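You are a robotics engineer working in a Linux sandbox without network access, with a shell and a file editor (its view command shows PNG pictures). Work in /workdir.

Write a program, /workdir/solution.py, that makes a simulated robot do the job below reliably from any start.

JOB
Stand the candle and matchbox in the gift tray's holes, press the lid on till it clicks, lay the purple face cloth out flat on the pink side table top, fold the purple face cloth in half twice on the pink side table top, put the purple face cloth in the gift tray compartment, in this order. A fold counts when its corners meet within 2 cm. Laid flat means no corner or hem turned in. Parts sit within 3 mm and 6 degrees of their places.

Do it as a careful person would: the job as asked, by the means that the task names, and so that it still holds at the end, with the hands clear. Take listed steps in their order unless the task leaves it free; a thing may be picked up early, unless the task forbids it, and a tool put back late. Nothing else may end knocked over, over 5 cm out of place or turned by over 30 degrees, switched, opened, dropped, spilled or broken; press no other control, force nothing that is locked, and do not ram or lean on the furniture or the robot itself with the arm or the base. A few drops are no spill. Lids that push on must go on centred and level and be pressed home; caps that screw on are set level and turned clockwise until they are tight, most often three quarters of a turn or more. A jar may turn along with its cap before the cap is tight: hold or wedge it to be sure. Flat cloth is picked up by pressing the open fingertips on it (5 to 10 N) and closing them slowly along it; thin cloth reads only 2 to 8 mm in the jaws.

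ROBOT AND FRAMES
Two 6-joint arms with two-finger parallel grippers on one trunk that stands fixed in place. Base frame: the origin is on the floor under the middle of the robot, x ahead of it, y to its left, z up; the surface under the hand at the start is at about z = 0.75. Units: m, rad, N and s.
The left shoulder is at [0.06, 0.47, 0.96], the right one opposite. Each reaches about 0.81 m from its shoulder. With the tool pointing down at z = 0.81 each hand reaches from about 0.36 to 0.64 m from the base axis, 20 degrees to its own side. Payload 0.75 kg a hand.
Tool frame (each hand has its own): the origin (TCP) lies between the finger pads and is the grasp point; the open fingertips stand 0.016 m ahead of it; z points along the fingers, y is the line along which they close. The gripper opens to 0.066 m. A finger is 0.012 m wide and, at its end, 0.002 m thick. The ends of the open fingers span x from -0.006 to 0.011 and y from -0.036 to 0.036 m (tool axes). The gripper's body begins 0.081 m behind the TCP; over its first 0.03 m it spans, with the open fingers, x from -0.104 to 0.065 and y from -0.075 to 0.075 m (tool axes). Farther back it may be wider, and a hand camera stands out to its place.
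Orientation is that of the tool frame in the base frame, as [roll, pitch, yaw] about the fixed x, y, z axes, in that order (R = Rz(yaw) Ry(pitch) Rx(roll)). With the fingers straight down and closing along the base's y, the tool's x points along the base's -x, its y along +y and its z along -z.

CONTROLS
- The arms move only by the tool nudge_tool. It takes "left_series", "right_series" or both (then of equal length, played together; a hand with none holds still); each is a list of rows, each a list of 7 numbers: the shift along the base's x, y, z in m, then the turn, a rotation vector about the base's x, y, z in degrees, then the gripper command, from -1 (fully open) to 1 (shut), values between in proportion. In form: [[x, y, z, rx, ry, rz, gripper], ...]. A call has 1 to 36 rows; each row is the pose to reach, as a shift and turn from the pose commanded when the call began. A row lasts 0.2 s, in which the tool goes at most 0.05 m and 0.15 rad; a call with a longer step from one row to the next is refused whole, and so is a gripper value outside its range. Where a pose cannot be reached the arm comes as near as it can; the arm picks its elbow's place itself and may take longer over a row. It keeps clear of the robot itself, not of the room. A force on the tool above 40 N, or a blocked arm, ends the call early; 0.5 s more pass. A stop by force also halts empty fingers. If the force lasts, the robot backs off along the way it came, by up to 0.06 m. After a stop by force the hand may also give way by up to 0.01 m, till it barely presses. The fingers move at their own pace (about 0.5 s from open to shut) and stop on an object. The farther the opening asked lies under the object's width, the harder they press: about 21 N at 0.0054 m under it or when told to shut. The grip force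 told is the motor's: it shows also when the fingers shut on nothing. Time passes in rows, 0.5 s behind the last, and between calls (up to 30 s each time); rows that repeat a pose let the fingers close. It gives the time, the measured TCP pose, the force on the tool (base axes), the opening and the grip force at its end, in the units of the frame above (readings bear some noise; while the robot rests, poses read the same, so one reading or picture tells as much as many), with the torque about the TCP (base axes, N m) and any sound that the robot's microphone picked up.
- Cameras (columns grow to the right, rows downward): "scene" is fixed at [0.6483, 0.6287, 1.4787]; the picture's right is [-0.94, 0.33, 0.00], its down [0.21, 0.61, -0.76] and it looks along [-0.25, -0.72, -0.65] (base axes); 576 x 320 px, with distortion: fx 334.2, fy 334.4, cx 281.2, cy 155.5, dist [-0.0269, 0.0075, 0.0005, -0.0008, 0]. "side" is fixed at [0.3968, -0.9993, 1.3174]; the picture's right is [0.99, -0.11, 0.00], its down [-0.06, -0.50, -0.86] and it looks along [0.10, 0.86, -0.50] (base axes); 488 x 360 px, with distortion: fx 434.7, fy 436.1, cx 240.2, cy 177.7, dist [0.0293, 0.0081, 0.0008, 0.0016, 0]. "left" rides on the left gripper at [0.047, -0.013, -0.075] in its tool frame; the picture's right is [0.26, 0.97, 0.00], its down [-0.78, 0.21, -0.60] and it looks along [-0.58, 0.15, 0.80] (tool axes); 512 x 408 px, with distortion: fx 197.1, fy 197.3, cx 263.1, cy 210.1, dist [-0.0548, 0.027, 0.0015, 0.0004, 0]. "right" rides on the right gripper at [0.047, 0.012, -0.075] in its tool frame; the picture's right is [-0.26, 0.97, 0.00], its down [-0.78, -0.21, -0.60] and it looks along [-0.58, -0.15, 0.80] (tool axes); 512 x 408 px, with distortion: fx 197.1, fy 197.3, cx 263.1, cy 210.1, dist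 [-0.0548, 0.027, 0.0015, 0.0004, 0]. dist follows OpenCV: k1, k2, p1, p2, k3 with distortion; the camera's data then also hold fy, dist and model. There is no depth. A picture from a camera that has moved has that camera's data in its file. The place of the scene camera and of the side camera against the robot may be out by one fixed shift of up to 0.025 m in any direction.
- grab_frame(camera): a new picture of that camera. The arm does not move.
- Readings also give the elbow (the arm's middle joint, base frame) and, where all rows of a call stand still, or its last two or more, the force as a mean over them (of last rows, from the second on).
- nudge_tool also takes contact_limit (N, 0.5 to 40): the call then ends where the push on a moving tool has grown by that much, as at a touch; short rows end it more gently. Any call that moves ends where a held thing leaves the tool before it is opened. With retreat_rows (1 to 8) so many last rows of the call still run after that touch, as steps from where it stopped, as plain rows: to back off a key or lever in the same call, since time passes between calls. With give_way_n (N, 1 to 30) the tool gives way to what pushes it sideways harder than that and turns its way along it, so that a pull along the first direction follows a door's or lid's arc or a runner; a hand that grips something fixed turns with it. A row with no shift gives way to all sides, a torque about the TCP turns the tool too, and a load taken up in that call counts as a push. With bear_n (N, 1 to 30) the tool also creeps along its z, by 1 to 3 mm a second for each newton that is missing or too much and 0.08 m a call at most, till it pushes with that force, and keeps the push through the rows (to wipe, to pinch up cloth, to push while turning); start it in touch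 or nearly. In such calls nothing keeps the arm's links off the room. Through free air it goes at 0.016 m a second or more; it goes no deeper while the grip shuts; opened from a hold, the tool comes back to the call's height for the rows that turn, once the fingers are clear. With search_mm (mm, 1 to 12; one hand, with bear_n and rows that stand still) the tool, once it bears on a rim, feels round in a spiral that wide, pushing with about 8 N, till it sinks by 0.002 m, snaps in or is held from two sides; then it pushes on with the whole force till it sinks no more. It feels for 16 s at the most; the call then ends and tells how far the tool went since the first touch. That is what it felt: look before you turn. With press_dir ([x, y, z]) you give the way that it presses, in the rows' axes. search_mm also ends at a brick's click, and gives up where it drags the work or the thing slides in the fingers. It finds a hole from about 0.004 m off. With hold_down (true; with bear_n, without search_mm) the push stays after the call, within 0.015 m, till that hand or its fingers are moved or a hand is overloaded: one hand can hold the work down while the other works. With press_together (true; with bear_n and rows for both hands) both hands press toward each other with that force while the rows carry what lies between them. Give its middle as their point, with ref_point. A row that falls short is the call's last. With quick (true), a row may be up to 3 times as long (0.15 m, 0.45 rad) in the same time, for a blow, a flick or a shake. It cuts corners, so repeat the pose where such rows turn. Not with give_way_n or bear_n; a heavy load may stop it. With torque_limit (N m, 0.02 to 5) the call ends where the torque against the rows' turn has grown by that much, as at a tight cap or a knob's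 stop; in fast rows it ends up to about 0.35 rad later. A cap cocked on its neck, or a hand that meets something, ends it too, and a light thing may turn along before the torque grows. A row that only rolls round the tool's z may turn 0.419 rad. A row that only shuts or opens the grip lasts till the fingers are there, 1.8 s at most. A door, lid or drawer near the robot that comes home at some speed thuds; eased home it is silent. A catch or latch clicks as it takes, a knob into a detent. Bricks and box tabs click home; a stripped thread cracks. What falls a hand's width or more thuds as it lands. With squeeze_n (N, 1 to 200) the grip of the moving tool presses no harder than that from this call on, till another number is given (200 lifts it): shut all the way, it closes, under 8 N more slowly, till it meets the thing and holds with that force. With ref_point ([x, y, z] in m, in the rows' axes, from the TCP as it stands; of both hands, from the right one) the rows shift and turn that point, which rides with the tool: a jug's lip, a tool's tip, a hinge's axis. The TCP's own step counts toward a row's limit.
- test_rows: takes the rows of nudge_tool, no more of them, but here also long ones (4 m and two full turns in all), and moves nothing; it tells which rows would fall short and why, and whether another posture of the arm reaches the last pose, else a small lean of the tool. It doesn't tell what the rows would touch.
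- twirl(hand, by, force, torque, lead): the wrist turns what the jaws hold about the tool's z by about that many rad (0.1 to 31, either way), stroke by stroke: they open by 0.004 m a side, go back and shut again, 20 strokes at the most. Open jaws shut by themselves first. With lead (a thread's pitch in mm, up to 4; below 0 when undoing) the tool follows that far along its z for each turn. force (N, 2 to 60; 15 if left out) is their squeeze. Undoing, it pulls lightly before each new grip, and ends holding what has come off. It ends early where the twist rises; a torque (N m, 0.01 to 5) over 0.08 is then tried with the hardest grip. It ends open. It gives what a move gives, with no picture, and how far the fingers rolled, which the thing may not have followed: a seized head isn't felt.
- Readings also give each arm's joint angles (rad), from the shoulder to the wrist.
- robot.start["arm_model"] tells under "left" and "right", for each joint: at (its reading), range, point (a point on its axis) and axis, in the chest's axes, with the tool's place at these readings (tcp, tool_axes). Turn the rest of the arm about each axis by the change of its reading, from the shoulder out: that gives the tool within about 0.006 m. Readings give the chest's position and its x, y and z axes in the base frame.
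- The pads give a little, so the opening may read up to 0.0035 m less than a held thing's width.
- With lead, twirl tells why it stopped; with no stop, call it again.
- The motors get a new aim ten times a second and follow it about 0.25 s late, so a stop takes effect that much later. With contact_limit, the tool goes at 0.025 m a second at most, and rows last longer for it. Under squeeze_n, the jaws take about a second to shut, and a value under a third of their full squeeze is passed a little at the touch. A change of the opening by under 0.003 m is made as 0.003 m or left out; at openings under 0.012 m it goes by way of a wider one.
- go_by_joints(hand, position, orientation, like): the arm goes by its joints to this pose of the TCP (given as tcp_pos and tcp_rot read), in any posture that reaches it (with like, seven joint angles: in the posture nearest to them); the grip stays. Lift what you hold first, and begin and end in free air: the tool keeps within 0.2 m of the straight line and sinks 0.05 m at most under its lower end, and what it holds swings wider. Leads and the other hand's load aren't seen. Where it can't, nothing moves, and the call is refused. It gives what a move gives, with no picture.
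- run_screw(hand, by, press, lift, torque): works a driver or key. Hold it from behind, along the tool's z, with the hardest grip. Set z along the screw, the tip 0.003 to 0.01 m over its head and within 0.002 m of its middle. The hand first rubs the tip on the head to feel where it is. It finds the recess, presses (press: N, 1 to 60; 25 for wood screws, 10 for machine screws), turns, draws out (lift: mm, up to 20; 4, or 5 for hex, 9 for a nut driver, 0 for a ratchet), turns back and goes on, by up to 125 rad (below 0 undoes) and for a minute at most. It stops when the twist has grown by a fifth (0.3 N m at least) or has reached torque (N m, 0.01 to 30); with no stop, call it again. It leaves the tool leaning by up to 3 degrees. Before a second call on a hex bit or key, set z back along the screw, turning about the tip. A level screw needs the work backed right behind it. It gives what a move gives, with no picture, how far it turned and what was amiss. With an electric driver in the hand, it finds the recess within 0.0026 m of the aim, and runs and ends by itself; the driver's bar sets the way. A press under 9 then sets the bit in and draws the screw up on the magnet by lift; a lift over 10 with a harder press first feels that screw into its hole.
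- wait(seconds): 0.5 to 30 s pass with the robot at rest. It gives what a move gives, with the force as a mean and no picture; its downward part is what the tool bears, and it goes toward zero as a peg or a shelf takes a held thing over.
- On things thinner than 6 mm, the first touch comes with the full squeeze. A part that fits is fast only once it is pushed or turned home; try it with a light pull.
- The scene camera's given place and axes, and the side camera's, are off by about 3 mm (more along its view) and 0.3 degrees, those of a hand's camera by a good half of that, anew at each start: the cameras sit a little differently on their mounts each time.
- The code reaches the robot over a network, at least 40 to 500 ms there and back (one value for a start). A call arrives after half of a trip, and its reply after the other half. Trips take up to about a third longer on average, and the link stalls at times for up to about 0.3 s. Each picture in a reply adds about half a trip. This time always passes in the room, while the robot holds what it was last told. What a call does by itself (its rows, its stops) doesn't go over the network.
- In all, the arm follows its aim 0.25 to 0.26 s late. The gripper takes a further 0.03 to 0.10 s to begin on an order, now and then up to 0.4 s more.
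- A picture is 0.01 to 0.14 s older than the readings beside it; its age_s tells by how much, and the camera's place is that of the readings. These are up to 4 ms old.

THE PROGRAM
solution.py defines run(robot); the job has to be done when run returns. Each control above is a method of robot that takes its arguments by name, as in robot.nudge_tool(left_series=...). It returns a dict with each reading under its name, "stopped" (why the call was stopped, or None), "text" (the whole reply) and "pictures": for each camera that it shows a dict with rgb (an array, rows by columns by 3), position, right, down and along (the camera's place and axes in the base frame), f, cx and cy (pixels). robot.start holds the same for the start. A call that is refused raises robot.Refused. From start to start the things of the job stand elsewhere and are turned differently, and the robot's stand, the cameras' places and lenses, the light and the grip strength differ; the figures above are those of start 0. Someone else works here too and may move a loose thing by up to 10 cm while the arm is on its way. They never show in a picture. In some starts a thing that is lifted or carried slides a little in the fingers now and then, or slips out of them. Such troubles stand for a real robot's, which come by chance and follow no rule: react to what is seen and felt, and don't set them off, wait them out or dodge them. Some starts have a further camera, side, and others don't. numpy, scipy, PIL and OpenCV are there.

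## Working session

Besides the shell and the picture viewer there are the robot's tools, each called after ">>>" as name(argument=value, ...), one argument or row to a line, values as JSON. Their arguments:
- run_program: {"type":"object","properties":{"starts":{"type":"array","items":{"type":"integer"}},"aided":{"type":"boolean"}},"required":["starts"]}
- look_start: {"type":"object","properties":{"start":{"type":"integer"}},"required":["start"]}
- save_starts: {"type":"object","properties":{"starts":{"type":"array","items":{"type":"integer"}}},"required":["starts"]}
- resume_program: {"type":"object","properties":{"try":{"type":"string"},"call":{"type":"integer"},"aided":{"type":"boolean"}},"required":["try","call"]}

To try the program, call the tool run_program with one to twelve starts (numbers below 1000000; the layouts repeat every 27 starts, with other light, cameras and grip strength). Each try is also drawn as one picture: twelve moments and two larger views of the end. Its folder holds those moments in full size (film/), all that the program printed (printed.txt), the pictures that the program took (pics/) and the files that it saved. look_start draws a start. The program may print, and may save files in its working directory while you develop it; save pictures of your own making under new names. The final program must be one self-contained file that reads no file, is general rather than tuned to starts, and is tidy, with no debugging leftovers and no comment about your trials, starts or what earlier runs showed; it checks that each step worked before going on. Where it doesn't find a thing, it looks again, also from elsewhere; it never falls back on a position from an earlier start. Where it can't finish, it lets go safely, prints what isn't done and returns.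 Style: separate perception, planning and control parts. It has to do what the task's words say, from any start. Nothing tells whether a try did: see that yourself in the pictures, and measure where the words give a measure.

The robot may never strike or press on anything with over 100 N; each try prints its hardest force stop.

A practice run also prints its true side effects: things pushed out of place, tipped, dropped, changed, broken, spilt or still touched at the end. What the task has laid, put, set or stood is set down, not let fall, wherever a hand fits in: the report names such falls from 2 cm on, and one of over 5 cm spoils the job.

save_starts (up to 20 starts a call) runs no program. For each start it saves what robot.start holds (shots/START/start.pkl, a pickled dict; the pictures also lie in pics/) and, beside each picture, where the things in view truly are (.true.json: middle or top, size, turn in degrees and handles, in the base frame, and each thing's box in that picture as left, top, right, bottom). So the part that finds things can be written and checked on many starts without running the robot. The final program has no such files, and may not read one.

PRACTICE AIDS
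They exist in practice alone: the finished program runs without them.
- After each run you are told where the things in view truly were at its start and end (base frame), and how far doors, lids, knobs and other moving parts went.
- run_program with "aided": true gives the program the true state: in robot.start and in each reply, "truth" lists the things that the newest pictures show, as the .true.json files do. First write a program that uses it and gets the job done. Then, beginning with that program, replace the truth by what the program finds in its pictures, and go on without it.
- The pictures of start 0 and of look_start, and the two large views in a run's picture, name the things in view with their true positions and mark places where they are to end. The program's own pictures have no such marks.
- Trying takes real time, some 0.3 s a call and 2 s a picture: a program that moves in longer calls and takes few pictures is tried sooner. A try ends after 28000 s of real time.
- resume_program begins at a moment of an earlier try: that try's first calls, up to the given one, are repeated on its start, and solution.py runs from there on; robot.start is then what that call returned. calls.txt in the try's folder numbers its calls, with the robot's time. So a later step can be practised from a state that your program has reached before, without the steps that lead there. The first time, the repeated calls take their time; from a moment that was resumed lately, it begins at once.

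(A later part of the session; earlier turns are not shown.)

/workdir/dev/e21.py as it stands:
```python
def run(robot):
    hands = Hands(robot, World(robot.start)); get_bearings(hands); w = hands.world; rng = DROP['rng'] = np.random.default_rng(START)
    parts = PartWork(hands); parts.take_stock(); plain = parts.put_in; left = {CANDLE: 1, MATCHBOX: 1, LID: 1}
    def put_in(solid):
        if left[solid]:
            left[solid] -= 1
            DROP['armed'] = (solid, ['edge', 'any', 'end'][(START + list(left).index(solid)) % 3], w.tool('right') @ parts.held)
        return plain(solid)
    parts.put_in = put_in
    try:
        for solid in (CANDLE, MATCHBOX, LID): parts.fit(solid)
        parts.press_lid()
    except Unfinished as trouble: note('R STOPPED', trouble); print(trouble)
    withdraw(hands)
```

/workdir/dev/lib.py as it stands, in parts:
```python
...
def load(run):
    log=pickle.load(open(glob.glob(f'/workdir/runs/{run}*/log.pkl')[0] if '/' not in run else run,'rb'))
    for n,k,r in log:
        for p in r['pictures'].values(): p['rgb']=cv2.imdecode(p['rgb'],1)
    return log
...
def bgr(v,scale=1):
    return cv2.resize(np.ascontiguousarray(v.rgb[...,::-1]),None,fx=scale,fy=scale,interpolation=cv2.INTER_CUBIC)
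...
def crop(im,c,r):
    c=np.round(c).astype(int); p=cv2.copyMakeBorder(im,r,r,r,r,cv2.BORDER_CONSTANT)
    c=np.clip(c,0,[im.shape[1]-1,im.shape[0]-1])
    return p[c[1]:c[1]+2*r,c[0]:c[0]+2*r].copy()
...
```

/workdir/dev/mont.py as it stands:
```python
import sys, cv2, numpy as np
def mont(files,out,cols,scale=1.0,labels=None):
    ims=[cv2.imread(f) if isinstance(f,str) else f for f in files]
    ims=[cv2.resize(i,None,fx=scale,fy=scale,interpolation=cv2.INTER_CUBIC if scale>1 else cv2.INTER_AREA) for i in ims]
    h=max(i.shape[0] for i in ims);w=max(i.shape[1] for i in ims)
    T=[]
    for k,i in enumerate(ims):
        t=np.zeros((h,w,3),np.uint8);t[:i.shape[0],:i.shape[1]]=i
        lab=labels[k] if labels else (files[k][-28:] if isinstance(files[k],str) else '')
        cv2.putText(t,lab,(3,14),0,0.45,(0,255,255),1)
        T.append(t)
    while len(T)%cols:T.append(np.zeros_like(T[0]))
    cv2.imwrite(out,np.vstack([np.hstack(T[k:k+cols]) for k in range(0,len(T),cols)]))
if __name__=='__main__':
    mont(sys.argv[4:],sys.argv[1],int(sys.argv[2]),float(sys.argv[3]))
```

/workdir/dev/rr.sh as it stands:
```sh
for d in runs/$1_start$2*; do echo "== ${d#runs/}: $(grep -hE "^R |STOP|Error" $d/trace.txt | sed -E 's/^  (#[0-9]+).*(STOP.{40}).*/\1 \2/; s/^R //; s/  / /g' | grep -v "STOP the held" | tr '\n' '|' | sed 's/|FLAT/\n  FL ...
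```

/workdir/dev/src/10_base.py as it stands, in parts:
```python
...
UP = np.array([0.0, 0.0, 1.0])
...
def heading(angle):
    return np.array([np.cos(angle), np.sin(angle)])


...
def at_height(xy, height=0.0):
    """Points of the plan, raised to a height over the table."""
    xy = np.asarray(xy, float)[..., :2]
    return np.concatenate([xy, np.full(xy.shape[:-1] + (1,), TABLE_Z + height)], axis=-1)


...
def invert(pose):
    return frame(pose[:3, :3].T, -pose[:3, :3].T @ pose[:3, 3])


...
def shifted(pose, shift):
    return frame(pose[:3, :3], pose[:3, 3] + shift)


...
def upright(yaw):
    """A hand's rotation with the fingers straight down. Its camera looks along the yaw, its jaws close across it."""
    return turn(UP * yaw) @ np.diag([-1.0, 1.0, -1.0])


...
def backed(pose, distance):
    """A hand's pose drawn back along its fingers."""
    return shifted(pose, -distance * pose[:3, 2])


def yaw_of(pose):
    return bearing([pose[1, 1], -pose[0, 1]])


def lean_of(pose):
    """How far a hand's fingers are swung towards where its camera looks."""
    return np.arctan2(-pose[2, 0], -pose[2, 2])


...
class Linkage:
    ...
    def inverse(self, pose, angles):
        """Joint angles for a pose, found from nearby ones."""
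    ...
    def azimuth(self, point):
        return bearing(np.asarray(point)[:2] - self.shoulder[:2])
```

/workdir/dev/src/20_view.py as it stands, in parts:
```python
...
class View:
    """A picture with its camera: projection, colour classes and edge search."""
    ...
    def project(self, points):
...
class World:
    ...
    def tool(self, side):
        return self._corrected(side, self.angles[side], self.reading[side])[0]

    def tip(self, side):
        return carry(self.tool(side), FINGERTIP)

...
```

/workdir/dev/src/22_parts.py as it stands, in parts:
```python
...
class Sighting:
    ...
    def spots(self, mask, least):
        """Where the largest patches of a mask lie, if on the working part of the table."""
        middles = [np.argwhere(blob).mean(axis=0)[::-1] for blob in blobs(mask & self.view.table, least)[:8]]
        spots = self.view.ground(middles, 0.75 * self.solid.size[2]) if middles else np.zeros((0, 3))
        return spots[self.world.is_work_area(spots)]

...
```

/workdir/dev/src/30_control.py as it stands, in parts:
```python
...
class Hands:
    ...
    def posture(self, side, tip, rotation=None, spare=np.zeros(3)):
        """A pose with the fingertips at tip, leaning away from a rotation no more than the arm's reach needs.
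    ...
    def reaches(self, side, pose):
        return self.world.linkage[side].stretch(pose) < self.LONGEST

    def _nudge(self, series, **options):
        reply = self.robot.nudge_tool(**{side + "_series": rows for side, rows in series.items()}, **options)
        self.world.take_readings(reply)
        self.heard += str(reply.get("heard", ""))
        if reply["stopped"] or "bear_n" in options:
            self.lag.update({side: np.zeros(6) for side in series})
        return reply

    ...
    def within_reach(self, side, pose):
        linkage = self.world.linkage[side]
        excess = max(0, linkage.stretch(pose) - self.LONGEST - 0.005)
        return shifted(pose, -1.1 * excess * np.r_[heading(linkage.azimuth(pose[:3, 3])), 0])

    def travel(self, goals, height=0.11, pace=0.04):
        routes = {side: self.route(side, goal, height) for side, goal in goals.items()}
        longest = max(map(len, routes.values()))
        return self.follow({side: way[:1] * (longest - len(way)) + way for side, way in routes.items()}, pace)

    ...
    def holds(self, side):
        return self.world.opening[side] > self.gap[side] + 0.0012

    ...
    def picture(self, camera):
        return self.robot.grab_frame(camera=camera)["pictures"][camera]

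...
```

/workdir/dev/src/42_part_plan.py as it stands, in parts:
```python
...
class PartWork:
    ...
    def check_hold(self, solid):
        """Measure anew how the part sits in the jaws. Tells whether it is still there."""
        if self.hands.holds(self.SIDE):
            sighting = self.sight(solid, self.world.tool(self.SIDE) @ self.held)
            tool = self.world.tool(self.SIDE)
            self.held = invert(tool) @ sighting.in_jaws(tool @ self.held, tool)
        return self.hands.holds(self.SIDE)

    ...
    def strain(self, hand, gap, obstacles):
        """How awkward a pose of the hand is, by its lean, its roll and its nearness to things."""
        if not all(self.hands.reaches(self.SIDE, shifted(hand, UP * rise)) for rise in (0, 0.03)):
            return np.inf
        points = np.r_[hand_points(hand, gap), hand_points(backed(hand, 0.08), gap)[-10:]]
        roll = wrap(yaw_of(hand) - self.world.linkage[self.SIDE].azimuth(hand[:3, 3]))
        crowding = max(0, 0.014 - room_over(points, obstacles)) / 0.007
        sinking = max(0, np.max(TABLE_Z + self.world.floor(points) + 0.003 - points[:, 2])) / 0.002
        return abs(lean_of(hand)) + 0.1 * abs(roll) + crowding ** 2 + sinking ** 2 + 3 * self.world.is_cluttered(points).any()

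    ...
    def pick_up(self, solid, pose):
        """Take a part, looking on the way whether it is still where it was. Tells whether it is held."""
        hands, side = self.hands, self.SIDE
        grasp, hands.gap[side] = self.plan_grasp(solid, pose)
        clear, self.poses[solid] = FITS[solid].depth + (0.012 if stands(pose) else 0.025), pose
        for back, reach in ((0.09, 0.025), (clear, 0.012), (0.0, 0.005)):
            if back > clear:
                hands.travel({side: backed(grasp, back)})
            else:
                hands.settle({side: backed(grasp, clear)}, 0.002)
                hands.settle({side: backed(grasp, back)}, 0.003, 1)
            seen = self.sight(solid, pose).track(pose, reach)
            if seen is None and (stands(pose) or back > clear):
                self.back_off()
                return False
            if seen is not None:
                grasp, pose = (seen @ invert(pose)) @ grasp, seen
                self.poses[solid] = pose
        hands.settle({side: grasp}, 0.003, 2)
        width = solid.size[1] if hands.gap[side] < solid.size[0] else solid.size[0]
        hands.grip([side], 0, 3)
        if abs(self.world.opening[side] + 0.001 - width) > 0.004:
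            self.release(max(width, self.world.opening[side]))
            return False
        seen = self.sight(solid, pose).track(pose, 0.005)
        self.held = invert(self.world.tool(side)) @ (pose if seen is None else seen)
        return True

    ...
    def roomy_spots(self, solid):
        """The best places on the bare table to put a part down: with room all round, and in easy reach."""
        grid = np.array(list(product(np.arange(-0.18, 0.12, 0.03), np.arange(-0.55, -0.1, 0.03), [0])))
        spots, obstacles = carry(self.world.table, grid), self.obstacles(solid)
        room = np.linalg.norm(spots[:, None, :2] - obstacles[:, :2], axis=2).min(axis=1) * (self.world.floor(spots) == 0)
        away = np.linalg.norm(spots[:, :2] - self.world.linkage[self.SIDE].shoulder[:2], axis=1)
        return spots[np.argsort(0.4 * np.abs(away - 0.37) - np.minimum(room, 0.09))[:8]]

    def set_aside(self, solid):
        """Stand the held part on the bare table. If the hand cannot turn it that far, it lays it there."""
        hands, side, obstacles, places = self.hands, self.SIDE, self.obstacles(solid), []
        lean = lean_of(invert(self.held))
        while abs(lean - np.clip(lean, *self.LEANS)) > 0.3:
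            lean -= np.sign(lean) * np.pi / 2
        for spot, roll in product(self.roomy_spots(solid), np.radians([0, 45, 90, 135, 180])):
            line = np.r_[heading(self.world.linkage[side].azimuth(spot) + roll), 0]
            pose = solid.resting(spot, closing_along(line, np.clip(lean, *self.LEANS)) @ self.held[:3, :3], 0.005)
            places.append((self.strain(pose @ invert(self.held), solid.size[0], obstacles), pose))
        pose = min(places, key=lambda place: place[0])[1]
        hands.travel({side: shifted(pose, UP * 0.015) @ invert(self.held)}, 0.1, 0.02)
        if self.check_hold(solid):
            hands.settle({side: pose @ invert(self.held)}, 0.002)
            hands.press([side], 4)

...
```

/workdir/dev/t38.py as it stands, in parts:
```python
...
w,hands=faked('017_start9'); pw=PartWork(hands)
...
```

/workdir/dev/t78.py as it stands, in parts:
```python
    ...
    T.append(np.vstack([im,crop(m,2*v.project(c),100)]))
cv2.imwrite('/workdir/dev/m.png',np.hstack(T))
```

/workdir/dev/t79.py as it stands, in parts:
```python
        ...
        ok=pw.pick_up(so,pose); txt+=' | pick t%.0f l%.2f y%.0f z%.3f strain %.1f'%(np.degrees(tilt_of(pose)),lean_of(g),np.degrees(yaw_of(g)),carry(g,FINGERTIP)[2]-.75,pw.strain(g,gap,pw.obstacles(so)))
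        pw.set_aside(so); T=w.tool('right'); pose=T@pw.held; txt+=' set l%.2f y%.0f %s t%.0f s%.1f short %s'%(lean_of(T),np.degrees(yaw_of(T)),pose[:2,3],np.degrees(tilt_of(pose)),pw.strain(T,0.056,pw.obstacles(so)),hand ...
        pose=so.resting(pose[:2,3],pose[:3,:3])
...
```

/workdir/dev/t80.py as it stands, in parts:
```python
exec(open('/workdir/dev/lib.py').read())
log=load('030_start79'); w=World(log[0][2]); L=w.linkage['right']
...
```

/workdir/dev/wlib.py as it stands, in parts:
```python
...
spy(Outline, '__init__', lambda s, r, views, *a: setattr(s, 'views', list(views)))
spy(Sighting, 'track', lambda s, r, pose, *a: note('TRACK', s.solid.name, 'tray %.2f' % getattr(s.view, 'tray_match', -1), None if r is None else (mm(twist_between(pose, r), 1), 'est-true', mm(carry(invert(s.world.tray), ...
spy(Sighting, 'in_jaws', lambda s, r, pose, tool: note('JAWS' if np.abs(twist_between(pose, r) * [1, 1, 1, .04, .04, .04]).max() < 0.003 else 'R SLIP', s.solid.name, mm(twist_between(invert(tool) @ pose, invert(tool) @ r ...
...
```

```bash
cd /workdir; python3 - <<'E'
p='dev/src/42_part_plan.py'; s=open(p).read()
def rep(a,b):
    global s
    assert s.count(a)==1,(a,s.count(a)); s=s.replace(a,b)
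rep('''        if not all(self.hands.reaches(self.SIDE, shifted(hand, UP * rise)) for rise in (0, 0.03)):
            return np.inf
''','''        nearby = (hand, shifted(hand, UP * 0.03), backed(hand, 0.04))
        if not all(self.hands.reaches(self.SIDE, pose) for pose in nearby) or self.hands.may_flip(self.SIDE, hand):
            return np.inf
''')
rep("hands.travel({side: backed(grasp, back)})","hands.travel({side: hands.within_reach(side, backed(grasp, back))})")
rep('''        lean = lean_of(invert(self.held))
        while abs(lean - np.clip(lean, *self.LEANS)) > 0.3:
            lean -= np.sign(lean) * np.pi / 2
        for spot, roll in product(self.roomy_spots(solid), np.radians([0, 45, 90, 135, 180])):
            line = np.r_[heading(self.world.linkage[side].azimuth(spot) + roll), 0]
''','''        lean, rolls = lean_of(invert(self.held)), (-90, -45, 0, 45, 90)
        while abs(lean - np.clip(lean, *self.LEANS)) > 0.3:
            lean, rolls = lean - np.sign(lean) * np.pi / 2, (-90, 90)
        for spot, roll in product(self.roomy_spots(solid), np.radians(rolls)):
            line = np.r_[heading(self.world.linkage[side].azimuth(spot) + roll + np.pi / 2), 0]
''')
rep('''        hands.travel({side: shifted(pose, UP * 0.015) @ invert(self.held)}, 0.1, 0.02)
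        if self.check_hold(solid):
''','''        aloft = hands.posture(side, at_height(self.world.tip(side), 0.1), upright(yaw_of(self.world.tool(side))))
        for goal in (aloft, shifted(pose, UP * 0.015) @ invert(self.held)):
            if hands.holds(side):
                hands.travel({side: goal}, 0.1, 0.02)
        if self.check_hold(solid):
''')
rep("If the hand cannot turn it that far, it lays it there.","If the hand cannot turn it that far, it lays it there, side on.")
open(p,'w').write(s)
p='dev/src/30_control.py'; s=open(p).read()
rep('''    def _nudge(''','''    def may_flip(self, side, pose):
        """Whether a pose has the wrist so straight, or bent so far back, that it would flip over on the way."""
        twist, bend = self.world.linkage[side].inverse(pose, self.world.angles[side])[3:5]
        return abs(bend) < 0.35 or bend * np.cos(twist) < -0.1

    def _nudge(''')
open(p,'w').write(s)
E
sed -i 's/,hands.robot.short); pw.let_go/,(len(hands.robot.short),round(float(max([x[2] for x in hands.robot.short],default=0)),2))); pw.let_go/' dev/t79.py; python3 dev/t79.py 0 2>&1 | tail -12 | cut -c1-420
```

```text
candle | pick t90 l0.66 y-41 z0.022 strain 1.0 set l-0.70 y5 [ 0.45 -0.43] t12 s0.7 short (0, 0.0) 1s
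candle | pick t90 l-0.21 y7 z0.020 strain 0.7 set l-0.22 y82 [ 0.41 -0.52] t90 s0.4 short (0, 0.0) | pick t90 l0.87 y-98 z0.023 strain 1.0 set l-0.69 y5 [ 0.45 -0.43] t1 s0.7 short (0, 0.0) 3s
candle | pick t40 l0.00 y105 z0.035 strain 0.1 set l-0.68 y6 [ 0.45 -0.43] t1 s0.7 short (0, 0.0) 1s
candle | pick t40 l0.00 y96 z0.035 strain 0.1 set l-0.68 y6 [ 0.45 -0.43] t1 s0.7 short (0, 0.0) 1s
matchbox | pick t90 l0.15 y23 z0.010 strain 0.2 set l0.17 y-104 [ 0.38 -0.55] t90 s0.3 short (0, 0.0) | pick t90 l0.45 y-104 z0.010 strain 0.6 set l0.45 y74 [ 0.45 -0.58] t90 s0.6 short (0, 0.0) | pick t90 l-0.66 y-106 z0.006 strain 0.8 set l0.90 y-62 [ 0.44 -0.58] t1 s1.0 short (0, 0.0) 3s
matchbox | pick t90 l0.42 y58 z0.010 strain 0.5 set l0.42 y-107 [ 0.45 -0.58] t90 s0.6 short (0, 0.0) | pick t90 l-0.24 y73 z0.005 strain 0.4 set l-0.24 y-105 [ 0.38 -0.56] t90 s0.4 short (0, 0.0) | pick t90 l0.87 y75 z0.010 strain 1.0 set l-0.69 y-16 [ 0.45 -0.58] t1 s0.7 short (0, 0.0) 5s
matchbox | pick t90 l0.87 y-52 z0.034 strain 1.0 set l-0.69 y-17 [ 0.45 -0.58] t1 s0.7 short (0, 0.0) 1s
matchbox | pick t90 l0.66 y-8 z0.034 strain 0.9 set l-0.70 y-17 [ 0.45 -0.58] t12 s0.7 short (0, 0.0) 1s
matchbox | pick t90 l0.27 y16 z0.019 strain 3.5 set l0.27 y75 [ 0.38 -0.56] t90 s0.4 short (0, 0.0) | pick t90 l-0.66 y-104 z0.020 strain 0.8 set l0.91 y-62 [ 0.44 -0.58] t1 s1.0 short (0, 0.0) 2s
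matchbox | pick t90 l-0.48 y-24 z0.024 strain 3.0 set l0.93 y75 [ 0.38 -0.55] t8 s1.1 short (0, 0.0) 1s
lid | pick t180 l-0.36 y-25 z0.004 strain 0.4 set l-0.35 y78 [ 0.45 -0.55] t179 s0.5 short (0, 0.0) | pick t179 l-0.72 y-27 z0.006 strain 0.7 set l0.83 y-108 [ 0.5  -0.61] t90 s1.0 short (0, 0.0) | pick t90 l-0.66 y-108 z0.022 strain 0.8 set l0.90 y-63 [ 0.5  -0.61] t1 s3.7 short (0, 0.0) 21s
lid | pick t180 l-0.36 y-25 z0.004 strain 0.4 set l0.93 y72 [ 0.5  -0.61] t106 s1.1 short (0, 0.0) | pick t106 l0.72 y-108 z0.024 strain 0.9 set l0.43 y72 [ 0.5  -0.61] t90 sinf short (52, 1.97) | pick t90 l-0.66 y-108 z0.022 strain 0.8 set l0.88 y-63 [ 0.5  -0.61] t1 s16.1 short (62, 2.06) 14s
```

```bash
cd /workdir; python3 - <<'E'
p='dev/src/42_part_plan.py'; s=open(p).read()
def rep(a,b):
    global s
    assert s.count(a)==1,(a,s.count(a)); s=s.replace(a,b)
rep('''        """The best places on the bare table to put a part down: with room all round, and in easy reach."""''','''        """Places on the bare table to put a part down, each with a handicap for want of room or of easy reach."""''')
rep('''        return spots[np.argsort(0.4 * np.abs(away - 0.37) - np.minimum(room, 0.09))[:8]]
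''','''        handicaps = 6 * np.abs(away - 0.37) + 20 * np.maximum(0, 0.1 - room)
        return [(spots[k], handicaps[k]) for k in np.argsort(handicaps)[:40]]
''')
rep("for spot, roll in product(self.roomy","for (spot, handicap), roll in product(self.roomy")
rep("places.append((self.strain(","places.append((handicap + self.strain(")
open(p,'w').write(s)
E
python3 dev/t79.py 0 2>&1 | tail -8 | cut -c1-420; python3 dev/build.py dev/wlib.py dev/droplib.py dev/e21.py
```

```text
matchbox | pick t90 l0.15 y23 z0.010 strain 0.2 set l0.16 y95 [ 0.45 -0.43] t90 s0.3 short (0, 0.0) | pick t90 l0.75 y95 z0.010 strain 0.9 set l-0.71 y6 [ 0.45 -0.43] t6 s0.7 short (0, 0.0) 3s
matchbox | pick t90 l0.66 y58 z0.010 strain 0.7 set l-0.70 y6 [ 0.45 -0.43] t12 s0.7 short (0, 0.0) 2s
matchbox | pick t90 l0.87 y-52 z0.034 strain 1.0 set l-0.69 y5 [ 0.45 -0.43] t1 s0.7 short (0, 0.0) 2s
matchbox | pick t90 l0.66 y-8 z0.034 strain 0.9 set l-0.70 y5 [ 0.45 -0.43] t12 s0.7 short (0, 0.0) 2s
matchbox | pick t90 l0.27 y16 z0.019 strain 0.3 set l0.27 y-84 [ 0.45 -0.43] t90 s0.4 short (0, 0.0) | pick t90 l-0.66 y96 z0.020 strain 0.8 set l0.91 y-90 [ 0.44 -0.47] t1 s1.1 short (0, 0.0) 3s
matchbox | pick t90 l-0.66 y-24 z0.020 strain 0.7 set l0.90 y-89 [ 0.44 -0.46] t1 s1.1 short (0, 0.0) 1s
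lid | pick t180 l-0.36 y-25 z0.004 strain 0.4 set l-0.35 y103 [ 0.35 -0.4 ] t179 s0.5 short (0, 0.0) | pick t179 l-0.72 y13 z0.005 strain 0.7 set l0.82 y103 [ 0.35 -0.4 ] t90 s1.0 short (0, 0.0) | pick t90 l-0.66 y103 z0.022 strain 0.8 set l0.91 y-41 [ 0.56 -0.43] t1 s4.5 short (0, 0.0) 23s
lid | pick t180 l-0.36 y-25 z0.004 strain 0.4 set l-0.35 y103 [ 0.35 -0.4 ] t180 s0.5 short (0, 0.0) | pick t180 l-0.72 y13 z0.005 strain 0.7 set l0.83 y103 [ 0.35 -0.4 ] t90 s1.0 short (0, 0.0) | pick t90 l-0.66 y103 z0.022 strain 0.8 set l0.91 y-41 [ 0.56 -0.43] t1 s4.5 short (0, 0.0) 22s
2361 lines
```

>>> run_program(
  starts=[92,93,96,100,101,102],
  aided=true,
)

```text
start 92: the program ran to its end; ended at 332 s after 222 calls; force stops 0; side effects: none; picture: runs/033_start92/film.png
truly, at the start (base frame, m): lavender tin candle middle [0.619, -0.122, 0.776], turned 81.0 degrees; teal matchbox middle [0.317, -0.469, 0.768], turned -46.0 degrees; gold tin lid middle [0.604, -0.251, 0.758], turned -112.0 degrees; purple face cloth middle [0.502, -0.498, 0.771], its own corners [[0.516, -0.424, 0.755], [0.446, -0.495, 0.753], [0.494, -0.639, 0.753], [0.592, -0.428, 0.754]], 34% lying open; pink side table top top [0.483, -0.058, 0.75], turned -90.0 degrees; gift tray compartment top [0.362, -0.141, 0.755], turned -90.0 degrees; wooden gift tray middle [0.362, -0.18, 0.762], turned -90.0 degrees; toy frog middle [0.652, 0.053, 0.814], turned -104.0 degrees; toy mouse middle [0.658, 0.104, 0.803], turned -104.0 degrees; toy duck middle [0.66, 0.138, 0.792], turned -98.0 degrees; toy crab middle [0.648, 0.176, 0.797], turned -98.0 degrees; toy owl middle [0.712, 0.051, 0.846], turned -104.0 degrees
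truly, at the end (base frame, m): lavender tin candle middle [0.406, -0.28, 0.781], turned 71.0 degrees; teal matchbox middle [0.308, -0.282, 0.773], turned 90.0 degrees; gold tin lid middle [0.406, -0.28, 0.803], turned -90.0 degrees; purple face cloth middle [0.502, -0.498, 0.771], its own corners [[0.516, -0.424, 0.755], [0.446, -0.495, 0.753], [0.494, -0.639, 0.753], [0.592, -0.428, 0.754]], 34% lying open; pink side table top top [0.483, -0.058, 0.75], turned -90.0 degrees; gift tray compartment top [0.364, -0.143, 0.755], turned -90.0 degrees; wooden gift tray middle [0.364, -0.182, 0.762], turned -90.0 degrees; small film bag middle [0.444, 0.506, 0.752]; pink glass bead middle [0.394, 0.567, 0.757], turned -50.0 degrees; purple glass bead middle [0.428, 0.574, 0.756], turned 50.0 degrees; snow globe middle [0.62, 0.475, 0.894], turned -90.0 degrees; green glass bead middle [0.413, 0.587, 0.756], turned -10.0 degrees; steel tweezers middle [0.268, 0.592, 0.754], turned 1.0 degrees; boxed eraser middle [0.606, 0.356, 0.782], turned -94.0 degrees; tweezers leaf middle [0.255, 0.6, 0.755], turned to -0.0 degrees (shut 6.0, open 0.0); black resin bow middle [0.445, 0.586, 0.752], turned 10.0 degrees
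truly, parts that move: tweezers leaf turns from 6 (shut) to 0 (open) degrees: -0 at the start, -0 to -0 on the way, -0 at the end; clear craft case lid turns from 0 (shut) to 170 (open) degrees: -0 at the start, -0 to -0 on the way, -0 at the end; upper organiser drawer slides from 0 (shut) to 62 (open) mm: 0 at the start, 0 to 0 on the way, 0 at the end
calls 222 real 413

start 93: the program ran to its end; ended at 268 s after 204 calls; force stops 0; side effects: none; picture: runs/033_start93/film.png
truly, at the start (base frame, m): lavender tin candle middle [0.64, -0.086, 0.776], turned -71.0 degrees; teal matchbox middle [0.347, -0.428, 0.768], turned -59.0 degrees; gold tin lid middle [0.588, -0.286, 0.758], turned -105.0 degrees; purple face cloth middle [0.577, -0.506, 0.771], its own corners [[0.577, -0.429, 0.753], [0.525, -0.514, 0.753], [0.612, -0.644, 0.753], [0.648, -0.421, 0.754]], 34% lying open; pink side table top top [0.533, -0.058, 0.75], turned -90.0 degrees; gift tray compartment top [0.412, -0.141, 0.755], turned -90.0 degrees; curled wax shaving middle [0.413, 0.596, 0.751], turned 50.0 degrees; curled wax shaving middle [0.415, 0.586, 0.751], turned 45.0 degrees; pink glass bead middle [0.444, 0.567, 0.757], turned -50.0 degrees; curled wax shaving middle [0.421, 0.58, 0.751], turned 47.0 degrees; curled wax shaving middle [0.41, 0.611, 0.751], turned 33.0 degrees; curled wax shaving middle [0.405, 0.567, 0.751], turned 0.0 degrees; curled wax shaving middle [0.388, 0.568, 0.751], turned 105.0 degrees; curled wax shaving middle [0.378, 0.579, 0.751], turned -2.0 degrees; curled wax shaving middle [0.402, 0.618, 0.751], turned 21.0 degrees; curled wax shaving middle [0.379, 0.568, 0.751], turned 81.0 degrees
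truly, at the end (base frame, m): lavender tin candle middle [0.456, -0.278, 0.781], turned -110.0 degrees; teal matchbox middle [0.358, -0.279, 0.773], turned 91.0 degrees; gold tin lid middle [0.486, -0.278, 0.8], turned -97.0 degrees; purple face cloth middle [0.577, -0.506, 0.771], its own corners [[0.577, -0.429, 0.753], [0.525, -0.514, 0.753], [0.612, -0.644, 0.753], [0.648, -0.421, 0.754]], 34% lying open; pink side table top top [0.533, -0.058, 0.75], turned -90.0 degrees; gift tray compartment top [0.413, -0.14, 0.755], turned -90.0 degrees; wooden gift tray middle [0.413, -0.179, 0.762], turned -90.0 degrees; small film bag middle [0.494, 0.506, 0.752]; pink table drawer middle [0.427, 0.387, 0.675], slid to 0.0 (shut 0.0, open 0.21); steel tweezers middle [0.318, 0.592, 0.754], turned 1.0 degrees; snow globe middle [0.67, 0.475, 0.894], turned -90.0 degrees; boxed eraser middle [0.656, 0.356, 0.782], turned -94.0 degrees; clear craft case lid middle [0.681, 0.341, 0.82], turned to -0.0 degrees (shut 0.0, open 170.0); pink bauble middle [0.655, 0.28, 0.785], turned -90.0 degrees; upper organiser drawer middle [0.666, 0.477, 0.816], slid to 0.0 (shut 0.0, open 0.062); candle tin middle [0.337, 0.639, 0.763], turned -90.0 degrees
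truly, parts that move: pink table drawer slides from 0 (shut) to 210 (open) mm: 0 at the start, 0 to 0 on the way, 0 at the end; clear craft case lid turns from 0 (shut) to 170 (open) degrees: -0 at the start, -0 to -0 on the way, -0 at the end; upper organiser drawer slides from 0 (shut) to 62 (open) mm: 0 at the start, 0 to 0 on the way, 0 at the end; tweezers leaf turns from 6 (shut) to 0 (open) degrees: -0 at the start, -0 to -0 on the way, -0 at the end
the lid was not found
calls 204 real 338

start 96: the program ran to its end; ended at 391 s after 287 calls; force stops 0; side effects: none; picture: runs/033_start96/film.png
truly, at the start (base frame, m): lavender tin candle middle [0.663, -0.146, 0.776], turned 1.0 degrees; teal matchbox middle [0.371, -0.4, 0.768], turned -13.0 degrees; gold tin lid middle [0.603, -0.279, 0.758], turned -44.0 degrees; purple face cloth middle [0.552, -0.462, 0.77], its own corners [[0.533, -0.394, 0.754], [0.498, -0.489, 0.753], [0.619, -0.602, 0.753], [0.593, -0.352, 0.753]], 37% lying open; pink side table top top [0.533, -0.058, 0.75], turned -90.0 degrees; gift tray compartment top [0.412, -0.141, 0.755], turned -90.0 degrees; wooden gift tray middle [0.412, -0.18, 0.762], turned -90.0 degrees; toy frog middle [0.702, 0.053, 0.814], turned -104.0 degrees; toy mouse middle [0.708, 0.104, 0.803], turned -104.0 degrees; toy crab middle [0.698, 0.176, 0.797], turned -98.0 degrees; toy duck middle [0.71, 0.138, 0.792], turned -98.0 degrees; toy lamb middle [0.698, 0.212, 0.796], turned -98.0 degrees; pink bauble middle [0.655, 0.28, 0.785], turned -90.0 degrees; toy owl middle [0.762, 0.051, 0.846], turned -104.0 degrees; toy pig middle [0.761, 0.099, 0.847], turned -104.0 degrees; clear display stand middle [0.734, 0.126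, 0.783], turned -90.0 degrees
truly, at the end (base frame, m): lavender tin candle middle [0.456, -0.276, 0.781], turned -116.0 degrees; teal matchbox middle [0.358, -0.276, 0.773], turned 90.0 degrees; gold tin lid middle [0.484, -0.276, 0.801], turned -53.0 degrees; purple face cloth middle [0.552, -0.462, 0.77], its own corners [[0.533, -0.394, 0.754], [0.498, -0.489, 0.753], [0.619, -0.602, 0.753], [0.593, -0.352, 0.753]], 37% lying open; pink side table top top [0.533, -0.058, 0.75], turned -90.0 degrees; gift tray compartment top [0.414, -0.138, 0.755], turned -90.0 degrees; wooden gift tray middle [0.414, -0.177, 0.762], turned -90.0 degrees; small film bag middle [0.493, 0.506, 0.752]; snow globe middle [0.669, 0.475, 0.894], turned -90.0 degrees; boxed eraser middle [0.656, 0.356, 0.782], turned -94.0 degrees; clear craft case lid middle [0.681, 0.341, 0.82], turned to -0.0 degrees (shut 0.0, open 170.0); pink bauble middle [0.655, 0.28, 0.785], turned -90.0 degrees; upper organiser drawer middle [0.666, 0.477, 0.816], slid to 0.0 (shut 0.0, open 0.062); clear craft case middle [0.694, 0.341, 0.82], turned -90.0 degrees; candle tin middle [0.337, 0.639, 0.763], turned -90.0 degrees; pale pink case lid middle [0.718, 0.382, 0.842], turned to 0.0 degrees (shut 0.0, open 170.0)
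truly, parts that move: clear craft case lid turns from 0 (shut) to 170 (open) degrees: -0 at the start, -0 to -0 on the way, -0 at the end; upper organiser drawer slides from 0 (shut) to 62 (open) mm: 0 at the start, 0 to 0 on the way, 0 at the end; pale pink case lid turns from 0 (shut) to 170 (open) degrees: 0 at the start, 0 to 0 on the way, 0 at the end
the lid was not found
calls 287 real 494

start 100: the program ran to its end; ended at 245 s after 199 calls; force stops 0; side effects: none; picture: runs/033_start100/film.png
truly, at the start (base frame, m): lavender tin candle middle [0.594, -0.069, 0.776], turned -102.0 degrees; teal matchbox middle [0.342, -0.371, 0.768], turned 27.0 degrees; gold tin lid middle [0.43, -0.407, 0.758], turned 90.0 degrees; purple face cloth middle [0.564, -0.435, 0.771], its own corners [[0.564, -0.357, 0.753], [0.51, -0.441, 0.753], [0.59, -0.574, 0.753], [0.64, -0.352, 0.754]], 34% lying open; pink side table top top [0.533, -0.058, 0.75], turned -90.0 degrees; gift tray compartment top [0.412, -0.141, 0.755], turned -90.0 degrees; pink glass bead middle [0.444, 0.567, 0.757], turned -50.0 degrees; curled wax shaving middle [0.415, 0.586, 0.751], turned 45.0 degrees; curled wax shaving middle [0.405, 0.567, 0.751], turned 0.0 degrees; curled wax shaving middle [0.421, 0.58, 0.751], turned 47.0 degrees; curled wax shaving middle [0.413, 0.597, 0.751], turned 50.0 degrees; curled wax shaving middle [0.388, 0.568, 0.751], turned 105.0 degrees; curled wax shaving middle [0.419, 0.566, 0.751], turned 38.0 degrees; curled wax shaving middle [0.377, 0.579, 0.751], turned -2.0 degrees; curled wax shaving middle [0.379, 0.568, 0.751], turned 81.0 degrees; curled wax shaving middle [0.41, 0.611, 0.751], turned 33.0 degrees
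truly, at the end (base frame, m): lavender tin candle middle [0.456, -0.277, 0.781], turned -110.0 degrees; teal matchbox middle [0.358, -0.278, 0.773], turned 90.0 degrees; gold tin lid middle [0.456, -0.277, 0.802], turned 29.0 degrees; purple face cloth middle [0.564, -0.435, 0.771], its own corners [[0.564, -0.357, 0.753], [0.51, -0.441, 0.753], [0.59, -0.574, 0.753], [0.64, -0.352, 0.754]], 34% lying open; pink side table top top [0.533, -0.058, 0.75], turned -90.0 degrees; gift tray compartment top [0.414, -0.139, 0.755], turned -90.0 degrees; wooden gift tray middle [0.414, -0.178, 0.762], turned -90.0 degrees; small film bag middle [0.493, 0.506, 0.752]; pink glass bead middle [0.444, 0.567, 0.757], turned -50.0 degrees; purple glass bead middle [0.478, 0.574, 0.756], turned 50.0 degrees; snow globe middle [0.669, 0.475, 0.894], turned -90.0 degrees; green glass bead middle [0.463, 0.587, 0.756], turned -10.0 degrees; steel tweezers middle [0.318, 0.592, 0.754], turned 1.0 degrees; boxed eraser middle [0.656, 0.356, 0.782], turned -94.0 degrees; clear craft case lid middle [0.681, 0.341, 0.82], turned to -0.0 degrees (shut 0.0, open 170.0); black resin bow middle [0.495, 0.586, 0.752], turned 10.0 degrees
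truly, parts that move: tweezers leaf turns from 6 (shut) to 0 (open) degrees: -0 at the start, -0 to -0 on the way, -0 at the end; clear craft case lid turns from 0 (shut) to 170 (open) degrees: -0 at the start, -0 to -0 on the way, -0 at the end; upper organiser drawer slides from 0 (shut) to 62 (open) mm: 0 at the start, 0 to 0 on the way, 0 at the end
calls 199 real 312

start 101: the program ran to its end; ended at 712 s after 536 calls; force stops 0; side effects: none; picture: runs/033_start101/film.png
truly, at the start (base frame, m): lavender tin candle middle [0.539, -0.08, 0.776], turned -169.0 degrees; teal matchbox middle [0.388, -0.494, 0.768], turned -29.0 degrees; gold tin lid middle [0.527, -0.295, 0.758], turned -174.0 degrees; purple face cloth middle [0.484, -0.473, 0.771], its own corners [[0.472, -0.391, 0.756], [0.439, -0.481, 0.753], [0.559, -0.587, 0.753], [0.542, -0.376, 0.754]], 32% lying open; pink side table top top [0.483, -0.058, 0.75], turned -90.0 degrees; gift tray compartment top [0.362, -0.141, 0.755], turned -90.0 degrees; pink glass bead middle [0.394, 0.567, 0.757], turned -50.0 degrees; green glass bead middle [0.413, 0.587, 0.756], turned -10.0 degrees; purple glass bead middle [0.428, 0.574, 0.756], turned 50.0 degrees; yellow glass bead middle [0.425, 0.609, 0.756], turned -70.0 degrees; green resin bow middle [0.394, 0.593, 0.752], turned -110.0 degrees; cream glass bead middle [0.44, 0.604, 0.755], turned 30.0 degrees; brown resin bow middle [0.408, 0.61, 0.752], turned -15.0 degrees; black resin bow middle [0.445, 0.586, 0.752], turned 10.0 degrees; grey glass bead middle [0.424, 0.626, 0.756], turned -90.0 degrees; curled wax shaving middle [0.371, 0.58, 0.751], turned 47.0 degrees
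truly, at the end (base frame, m): lavender tin candle middle [0.401, -0.279, 0.781], turned 148.0 degrees; teal matchbox middle [0.304, -0.278, 0.773], turned 89.0 degrees; gold tin lid middle [0.401, -0.279, 0.802], turned 108.0 degrees; purple face cloth middle [0.484, -0.473, 0.771], its own corners [[0.472, -0.392, 0.755], [0.439, -0.481, 0.753], [0.559, -0.587, 0.753], [0.542, -0.376, 0.754]], 32% lying open; pink side table top top [0.483, -0.058, 0.75], turned -90.0 degrees; gift tray compartment top [0.361, -0.14, 0.755], turned -91.0 degrees; wooden gift tray middle [0.36, -0.179, 0.762], turned -91.0 degrees; small film bag middle [0.444, 0.506, 0.752]; pink table drawer middle [0.377, 0.387, 0.675], slid to 0.0 (shut 0.0, open 0.21); pink glass bead middle [0.394, 0.567, 0.757], turned -50.0 degrees; purple glass bead middle [0.428, 0.574, 0.756], turned 50.0 degrees; green glass bead middle [0.413, 0.587, 0.756], turned -10.0 degrees; snow globe middle [0.62, 0.475, 0.894], turned -90.0 degrees; clear craft case lid middle [0.631, 0.341, 0.82], turned to -0.0 degrees (shut 0.0, open 170.0); pink bauble middle [0.605, 0.28, 0.785], turned -90.0 degrees; yellow glass bead middle [0.425, 0.609, 0.756], turned -70.0 degrees
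truly, parts that move: pink table drawer slides from 0 (shut) to 210 (open) mm: 0 at the start, 0 to 0 on the way, 0 at the end; clear craft case lid turns from 0 (shut) to 170 (open) degrees: -0 at the start, -0 to -0 on the way, -0 at the end; upper organiser drawer slides from 0 (shut) to 62 (open) mm: 0 at the start, 0 to 0 on the way, 0 at the end; pale pink case lid turns from 0 (shut) to 170 (open) degrees: 0 at the start, 0 to 0 on the way, 0 at the end; bright pink case lid turns from 0 (shut) to 170 (open) degrees: 0 at the start, 0 to 0 on the way, 0 at the end; lower organiser drawer slides from 0 (shut) to 62 (open) mm: 0 at the start, 0 to 0 on the way, 0 at the end; tweezers leaf turns from 6 (shut) to 0 (open) degrees: -0 at the start, -0 to -0 on the way, -0 at the end
calls 536 real 978

start 102: the program ran to its end; ended at 224 s after 171 calls; force stops 0; side effects: none; picture: runs/033_start102/film.png
truly, at the start (base frame, m): lavender tin candle middle [0.667, -0.186, 0.776], turned 136.0 degrees; teal matchbox middle [0.421, -0.473, 0.768], turned -77.0 degrees; gold tin lid middle [0.574, -0.276, 0.758], turned 77.0 degrees; purple face cloth middle [0.618, -0.431, 0.772], its own corners [[0.62, -0.35, 0.755], [0.569, -0.438, 0.753], [0.639, -0.57, 0.753], [0.694, -0.356, 0.756]], 33% lying open; pink side table top top [0.533, -0.058, 0.75], turned -90.0 degrees; gift tray compartment top [0.412, -0.141, 0.755], turned -90.0 degrees; wooden gift tray middle [0.412, -0.18, 0.762], turned -90.0 degrees; toy frog middle [0.702, 0.053, 0.814], turned -104.0 degrees
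truly, at the end (base frame, m): lavender tin candle middle [0.454, -0.278, 0.781], turned 137.0 degrees; teal matchbox middle [0.356, -0.279, 0.773], turned 90.0 degrees; gold tin lid middle [0.482, -0.279, 0.801], turned 83.0 degrees; purple face cloth middle [0.618, -0.431, 0.772], its own corners [[0.62, -0.35, 0.755], [0.569, -0.438, 0.753], [0.639, -0.57, 0.753], [0.694, -0.356, 0.756]], 33% lying open; pink side table top top [0.533, -0.058, 0.75], turned -90.0 degrees; gift tray compartment top [0.412, -0.141, 0.755], turned -90.0 degrees; wooden gift tray middle [0.412, -0.18, 0.762], turned -90.0 degrees; small film bag middle [0.493, 0.506, 0.752]; steel tweezers middle [0.318, 0.592, 0.754], turned 1.0 degrees; snow globe middle [0.669, 0.475, 0.894], turned -90.0 degrees; tweezers leaf middle [0.305, 0.601, 0.755], turned to -0.0 degrees (shut 6.0, open 0.0); boxed eraser middle [0.656, 0.356, 0.782], turned -94.0 degrees; clear craft case lid middle [0.681, 0.341, 0.82], turned to -0.0 degrees (shut 0.0, open 170.0); pink bauble middle [0.655, 0.28, 0.785], turned -90.0 degrees; upper organiser drawer middle [0.666, 0.477, 0.816], slid to 0.0 (shut 0.0, open 0.062); candle tin middle [0.337, 0.639, 0.763], turned -90.0 degrees
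truly, parts that move: tweezers leaf turns from 6 (shut) to 0 (open) degrees: -0 at the start, -0 to -0 on the way, -0 at the end; clear craft case lid turns from 0 (shut) to 170 (open) degrees: -0 at the start, -0 to -0 on the way, -0 at the end; upper organiser drawer slides from 0 (shut) to 62 (open) mm: 0 at the start, 0 to 0 on the way, 0 at the end
the lid was not found
calls 171 real 272
```

```bash
cd /workdir; sh dev/rr.sh 033 | sed "s/[(')]//g; s/candle/can/g; s/matchbox/mat/g; s/est-true/e/g"
```

```text
== 033_start100: nopick can 20|insp None|insp 0/0, [-1,-1,0]|DROP can any 8 12|notin 41|can NOT 47 [29,41,50] 0|insp 0/0, [1,0,0]|can 76 [1,1,31] 0|DROP mat end 10 13|notin 90|mat NOT 96 [0,-13,42] 0|insp 0/0, [-1,-1,1]|mat 123 [0,-1,23] 0|DROP lid edge 7 12|notin 137|lid NOT 143 [-9,-56,24] 38|insp 33/38, [0,1,4]|G l0.00 y96 g0.066 r0.009|SLIP lid [-0.4,1.4,-86.8] e [-1,-0.1,-0.1]|aside 162 l-0.7|lid NOT 164 [-39,-326,8] 0|insp 0/0, [0,-1,0]|lid 190 [0,1,53] 0|click 198|
== 033_start101: DROP can end 14 16|notin 25|can NOT 31 [-4,-5,42] 44|insp 43/44, [0,-1,2]|G l0.03 y56 g0.066 r0.016|aside 49 l-0.7|can NOT 51 [-9,-331,26] 0|insp 0/0, [0,0,0]|can 78 [0,0,31] 0|DROP mat edge 15 21|notin 92|mat NOT 98 [-1,-91,26] 90|insp 90/90, [2,-1,1]|G l0.45 y62 g0.031 r0.037|aside 117 l0.4|mat NOT 119 [61,-330,26] 90|insp 90/90, [2,-2,0]|G l-0.60 y65 g0.031 r0.015|aside 137 l0.9|mat NOT 139 [56,-329,18] 0|insp 0/0, [3,-3,0]|mat 165 [-1,1,23] 0|DROP lid any 10 12|notin 179|lid NOT 185 [73,-6,23] 142|insp 38/142, [1,0,1]|G l0.00 y-1 g0.066 r0.009|aside 203 l0.7|lid NOT 205 [-29,-330,8] 180|insp 0/180, [-4,-2,0]|nopick lid 218|insp 0/180, [-4,-2,0]|nopick lid 230|insp None|insp 0/180, [-4,-2,0]|nopick lid 244|insp None|insp 0/180, [-4,-2,0]|notin 327|aside 332 l-0.2|lid NOT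 334 [-33,-331,9] 177|insp None|insp 0/177, [-3,-2,-1]|G l-0.72 y-25 g0.066 r0.051|aside 358 l0.9|lid NOT 360 [-53,-364,8] 180|insp 0/180, [-3,-1,0]|nopick lid 369|insp 0/180, [-3,-1,0]|notin 449|aside 454 l-0.2|lid NOT 456 [-35,-333,8] 180|insp 0/180, [-1,-2,0]|G l-0.72 y-26 g0.066 r0.053|aside 478 l0.8|lid NOT 480 [-28,-341,29] 90|insp 92/90, [-2,-2,-2]|G l-0.60 y62 g0.066 r0.016|aside 500 l0.9|lid NOT 502 [-32,-329,8] 0|insp 0/0, [-3,-2,0]|lid 528 [0,0,53] 0|click 535|
== 033_start102: DROP can edge 10 15|notin 30|can NOT 36 [54,23,50] 0|insp 0/0, [0,0,0]|can 62 [0,1,31] 0|DROP mat any 12 22|notin 77|mat NOT 79 [34,-116,18] 0|insp 0/0, [1,0,0]|mat 111 [0,0,23] 0|DROP lid end 9 12|notin 132|lid NOT 138 [28,0,51] 48|insp None|insp None|insp None|insp None|insp None|insp None|insp None|insp None|insp None|insp None|insp None|insp None|insp None|insp None|STOPPED the lid was not found|
== 033_start92: DROP can end 15 17|notin 26|can NOT 32 [-5,-4,42] 46|insp 46/46, [0,0,3]|G l0.09 y38 g0.066 r0.013|aside 51 l-0.7|can NOT 53 [-43,-329,26] 0|insp 0/0, [2,-2,0]|can 79 [0,0,31] 0|DROP mat edge 16 22|notin 94|mat NOT 100 [-23,-88,26] 90|insp 90/90, [0,1,1]|G l0.12 y54 g0.031 r0.031|aside 120 l0.1|mat NOT 122 [54,-330,26] 90|insp 90/90, [-1,0,0]|G l-0.66 y-114 g0.031 r0.090|aside 141 l0.9|mat NOT 143 [55,-330,18] 0|insp None|insp 0/0, [0,0,0]|mat 172 [0,-1,23] 0|DROP lid any 9 16|notin 188|lid NOT 190 [98,15,8] 0|insp 0/0, [0,-1,0]|lid 220 [0,1,53] 0|click 221|
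== 033_start93: nopick can 20|insp None|insp None|insp 0/0, [1,1,0]|DROP can edge 7 16|notin 42|can NOT 44 [87,123,36] 35|insp 34/35, [2,0,-1]|G l0.00 y-2 g0.066 r0.022|aside 62 l0.6|can NOT 64 [-47,-300,26] 0|insp 0/0, [2,-2,0]|#77 STOP stopped in row 6 right hand: the held|notin 77|can NOT 79 [-30,-163,26] 0|insp 0/0, [1,-1,0]|can 108 [0,-1,31] 0|DROP mat any 13 22|notin 121|mat NOT 123 [-12,-75,18] 0|insp 0/0, [0,0,0]|mat 149 [1,-1,23] 0|DROP lid end 9 12|notin 165|lid NOT 171 [31,0,50] 46|insp None|insp None|insp None|insp None|insp None|insp None|insp None|insp None|insp None|insp None|insp None|insp None|insp None|insp None|STOPPED the lid was not found|
== 033_start96: DROP can edge 10 16|notin 25|can NOT 31 [108,74,28] 90|insp 91/90, [2,0,-3]|G l0.00 y-1 g0.066 r0.040|aside 51 l0.0|can NOT 53 [-43,-271,28] 90|insp None|insp 90/90, [3,-2,-2]|G l-0.60 y78 g0.066 r0.015|aside 73 l0.9|can NOT 75 [-43,-268,26] 0|insp 0/0, [1,-2,0]|can 103 [0,1,31] 0|DROP mat any 15 19|notin 116|mat NOT 122 [-19,-11,31] 90|insp 99/90, [2,1,-1]|G l0.21 y-18 g0.066 r0.004|aside 144 l0.1|mat NOT 146 [56,-272,7] 90|insp 90/90, [1,-1,-2]|G l0.30 y78 g0.066 r0.071|SLIP mat [1.1,8.3,70.1] e [1.6,-4.9,-0.6]|aside 168 l0.4|mat NOT 170 [60,-270,7] 90|insp 89/90, [1,-3,-1]|G l-0.51 y78 g0.066 r0.015|aside 189 l0.9|mat NOT 191 [52,-272,18] 0|insp 0/0, [-1,-3,0]|SLIP mat [-0.8,2.2,-99.2] e [0.1,-1.4,0.6]|mat 232 [0,0,23] 0|DROP lid end 10 13|notin 246|lid NOT 252 [28,0,51] 48|insp None|insp None|insp None|insp None|insp None|insp None|insp None|insp None|insp None|insp None|insp None|insp None|insp None|insp None|STOPPED the lid was not found|
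```

```bash
cd /workdir; grep -n "grab_frame\|^R " runs/033_start102/trace.txt | sed -n '/DROP lid/,$p' | head -12; cat > dev/t81.py <<'E'
exec(open('/workdir/dev/lib.py').read())
T=[]
for run,ns in (('033_start102',(136,138,140,142)),('033_start93',(169,171,173,175))):
    log=load(run)
    for n in ns:
        while log[n][0]!='grab_frame': n+=1
        r=log[n][2]; v=View(r['pictures']['right']); t=[t for t in r['truth'] if 'gold tin lid' in t['name']]
        c=v.project(np.array(t[0]['centre'])) if t else np.array([256,200]); im=crop(bgr(v,2),2*c,130); cv2.putText(im,str(n),(2,12),0,0.45,(255,255,255),1); T.append(im)
cv2.imwrite('/workdir/dev/m.png',np.vstack([np.hstack(T[:4]),np.hstack(T[4:])]))
E
python3 dev/t81.py
```

```text
221:R DROP lid end 9 12
225:R notin 132
229:  #136 grab_frame {'camera': 'right'}
232:  #138 grab_frame {'camera': 'right'}
234:R lid NOT 138 [28,0,51] 48
236:  #140 grab_frame {'camera': 'right'}
238:  #142 grab_frame {'camera': 'right'}
239:R insp None
241:  #144 grab_frame {'camera': 'right'}
242:R insp None
244:  #146 grab_frame {'camera': 'right'}
245:R insp None
```

View /workdir/dev/m.png

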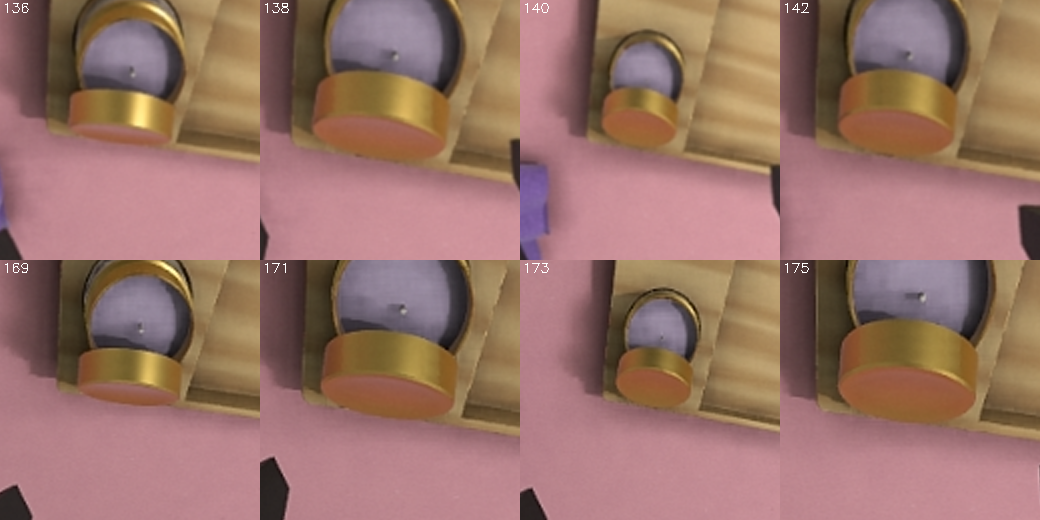

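```bash
cd /workdir; cp solution.py dev/sol_033.py; cat > dev/t82.py <<'E'
"""replay run 033 and collect every general search: (id, sighting, spots, truth)"""
import sys,os,glob,pickle,multiprocessing as mp
def one(d):
    st=d.split('start')[1]; os.makedirs(f'/tmp/rp/start{st}',exist_ok=True); os.chdir(f'/tmp/rp/start{st}')
    G={}; exec(open('/workdir/dev/lib.py').read(),G); log=G['load'](d+'/log.pkl'); R=G['Replay']
    S={}; exec(open('/workdir/dev/sol_033.py').read(),S); S['cv2'].setNumThreads(1); out=[]
    f=S['Sighting'].search_fallen; i0=S['Sighting'].__init__
    def init(s,view,solid,world,others=()): i0(s,view,solid,world,others); s.others=others; s.raw=view
    def g(s,spots=None):
        v=s.raw; t=S['truth'](s.solid.name); w=s.world
        out.append(dict(id=f'{st}.{len(out)}',name=s.solid.name,t=t,truth=dict(S['_TRUTH']),tray=w.tray,table=w.table,spots=spots,hole=w.hole_level,others=[(o.name,p) for o,p in s.others],
            views=[dict(rgb=S['cv2'].imencode('.png',v.rgb)[1],pose=v.pose,focal=v.focal,centre=v.centre,dist=v.distortion,hidden=S['np'].packbits(v.hidden))]))
        return f(s,spots)
    S['Sighting'].search_fallen=g; S['Sighting'].__init__=init; S['run'](R(log)); return out
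if __name__=='__main__':
    out=sum(mp.Pool(2).map(one,sorted(glob.glob('/workdir/runs/033_start*'))),[]); pickle.dump(out,open('/workdir/dev/insp033.pkl','wb')); print(len(out))
E
time python3 dev/t82.py 2>&1 | tail -8
```

```text
calls 171 real 21
calls 222 real 26
the lid was not found
calls 204 real 32
calls 536 real 71
the lid was not found
calls 287 real 37
140
real	1m50.081s
user	3m31.504s
sys	0m1.145s
```

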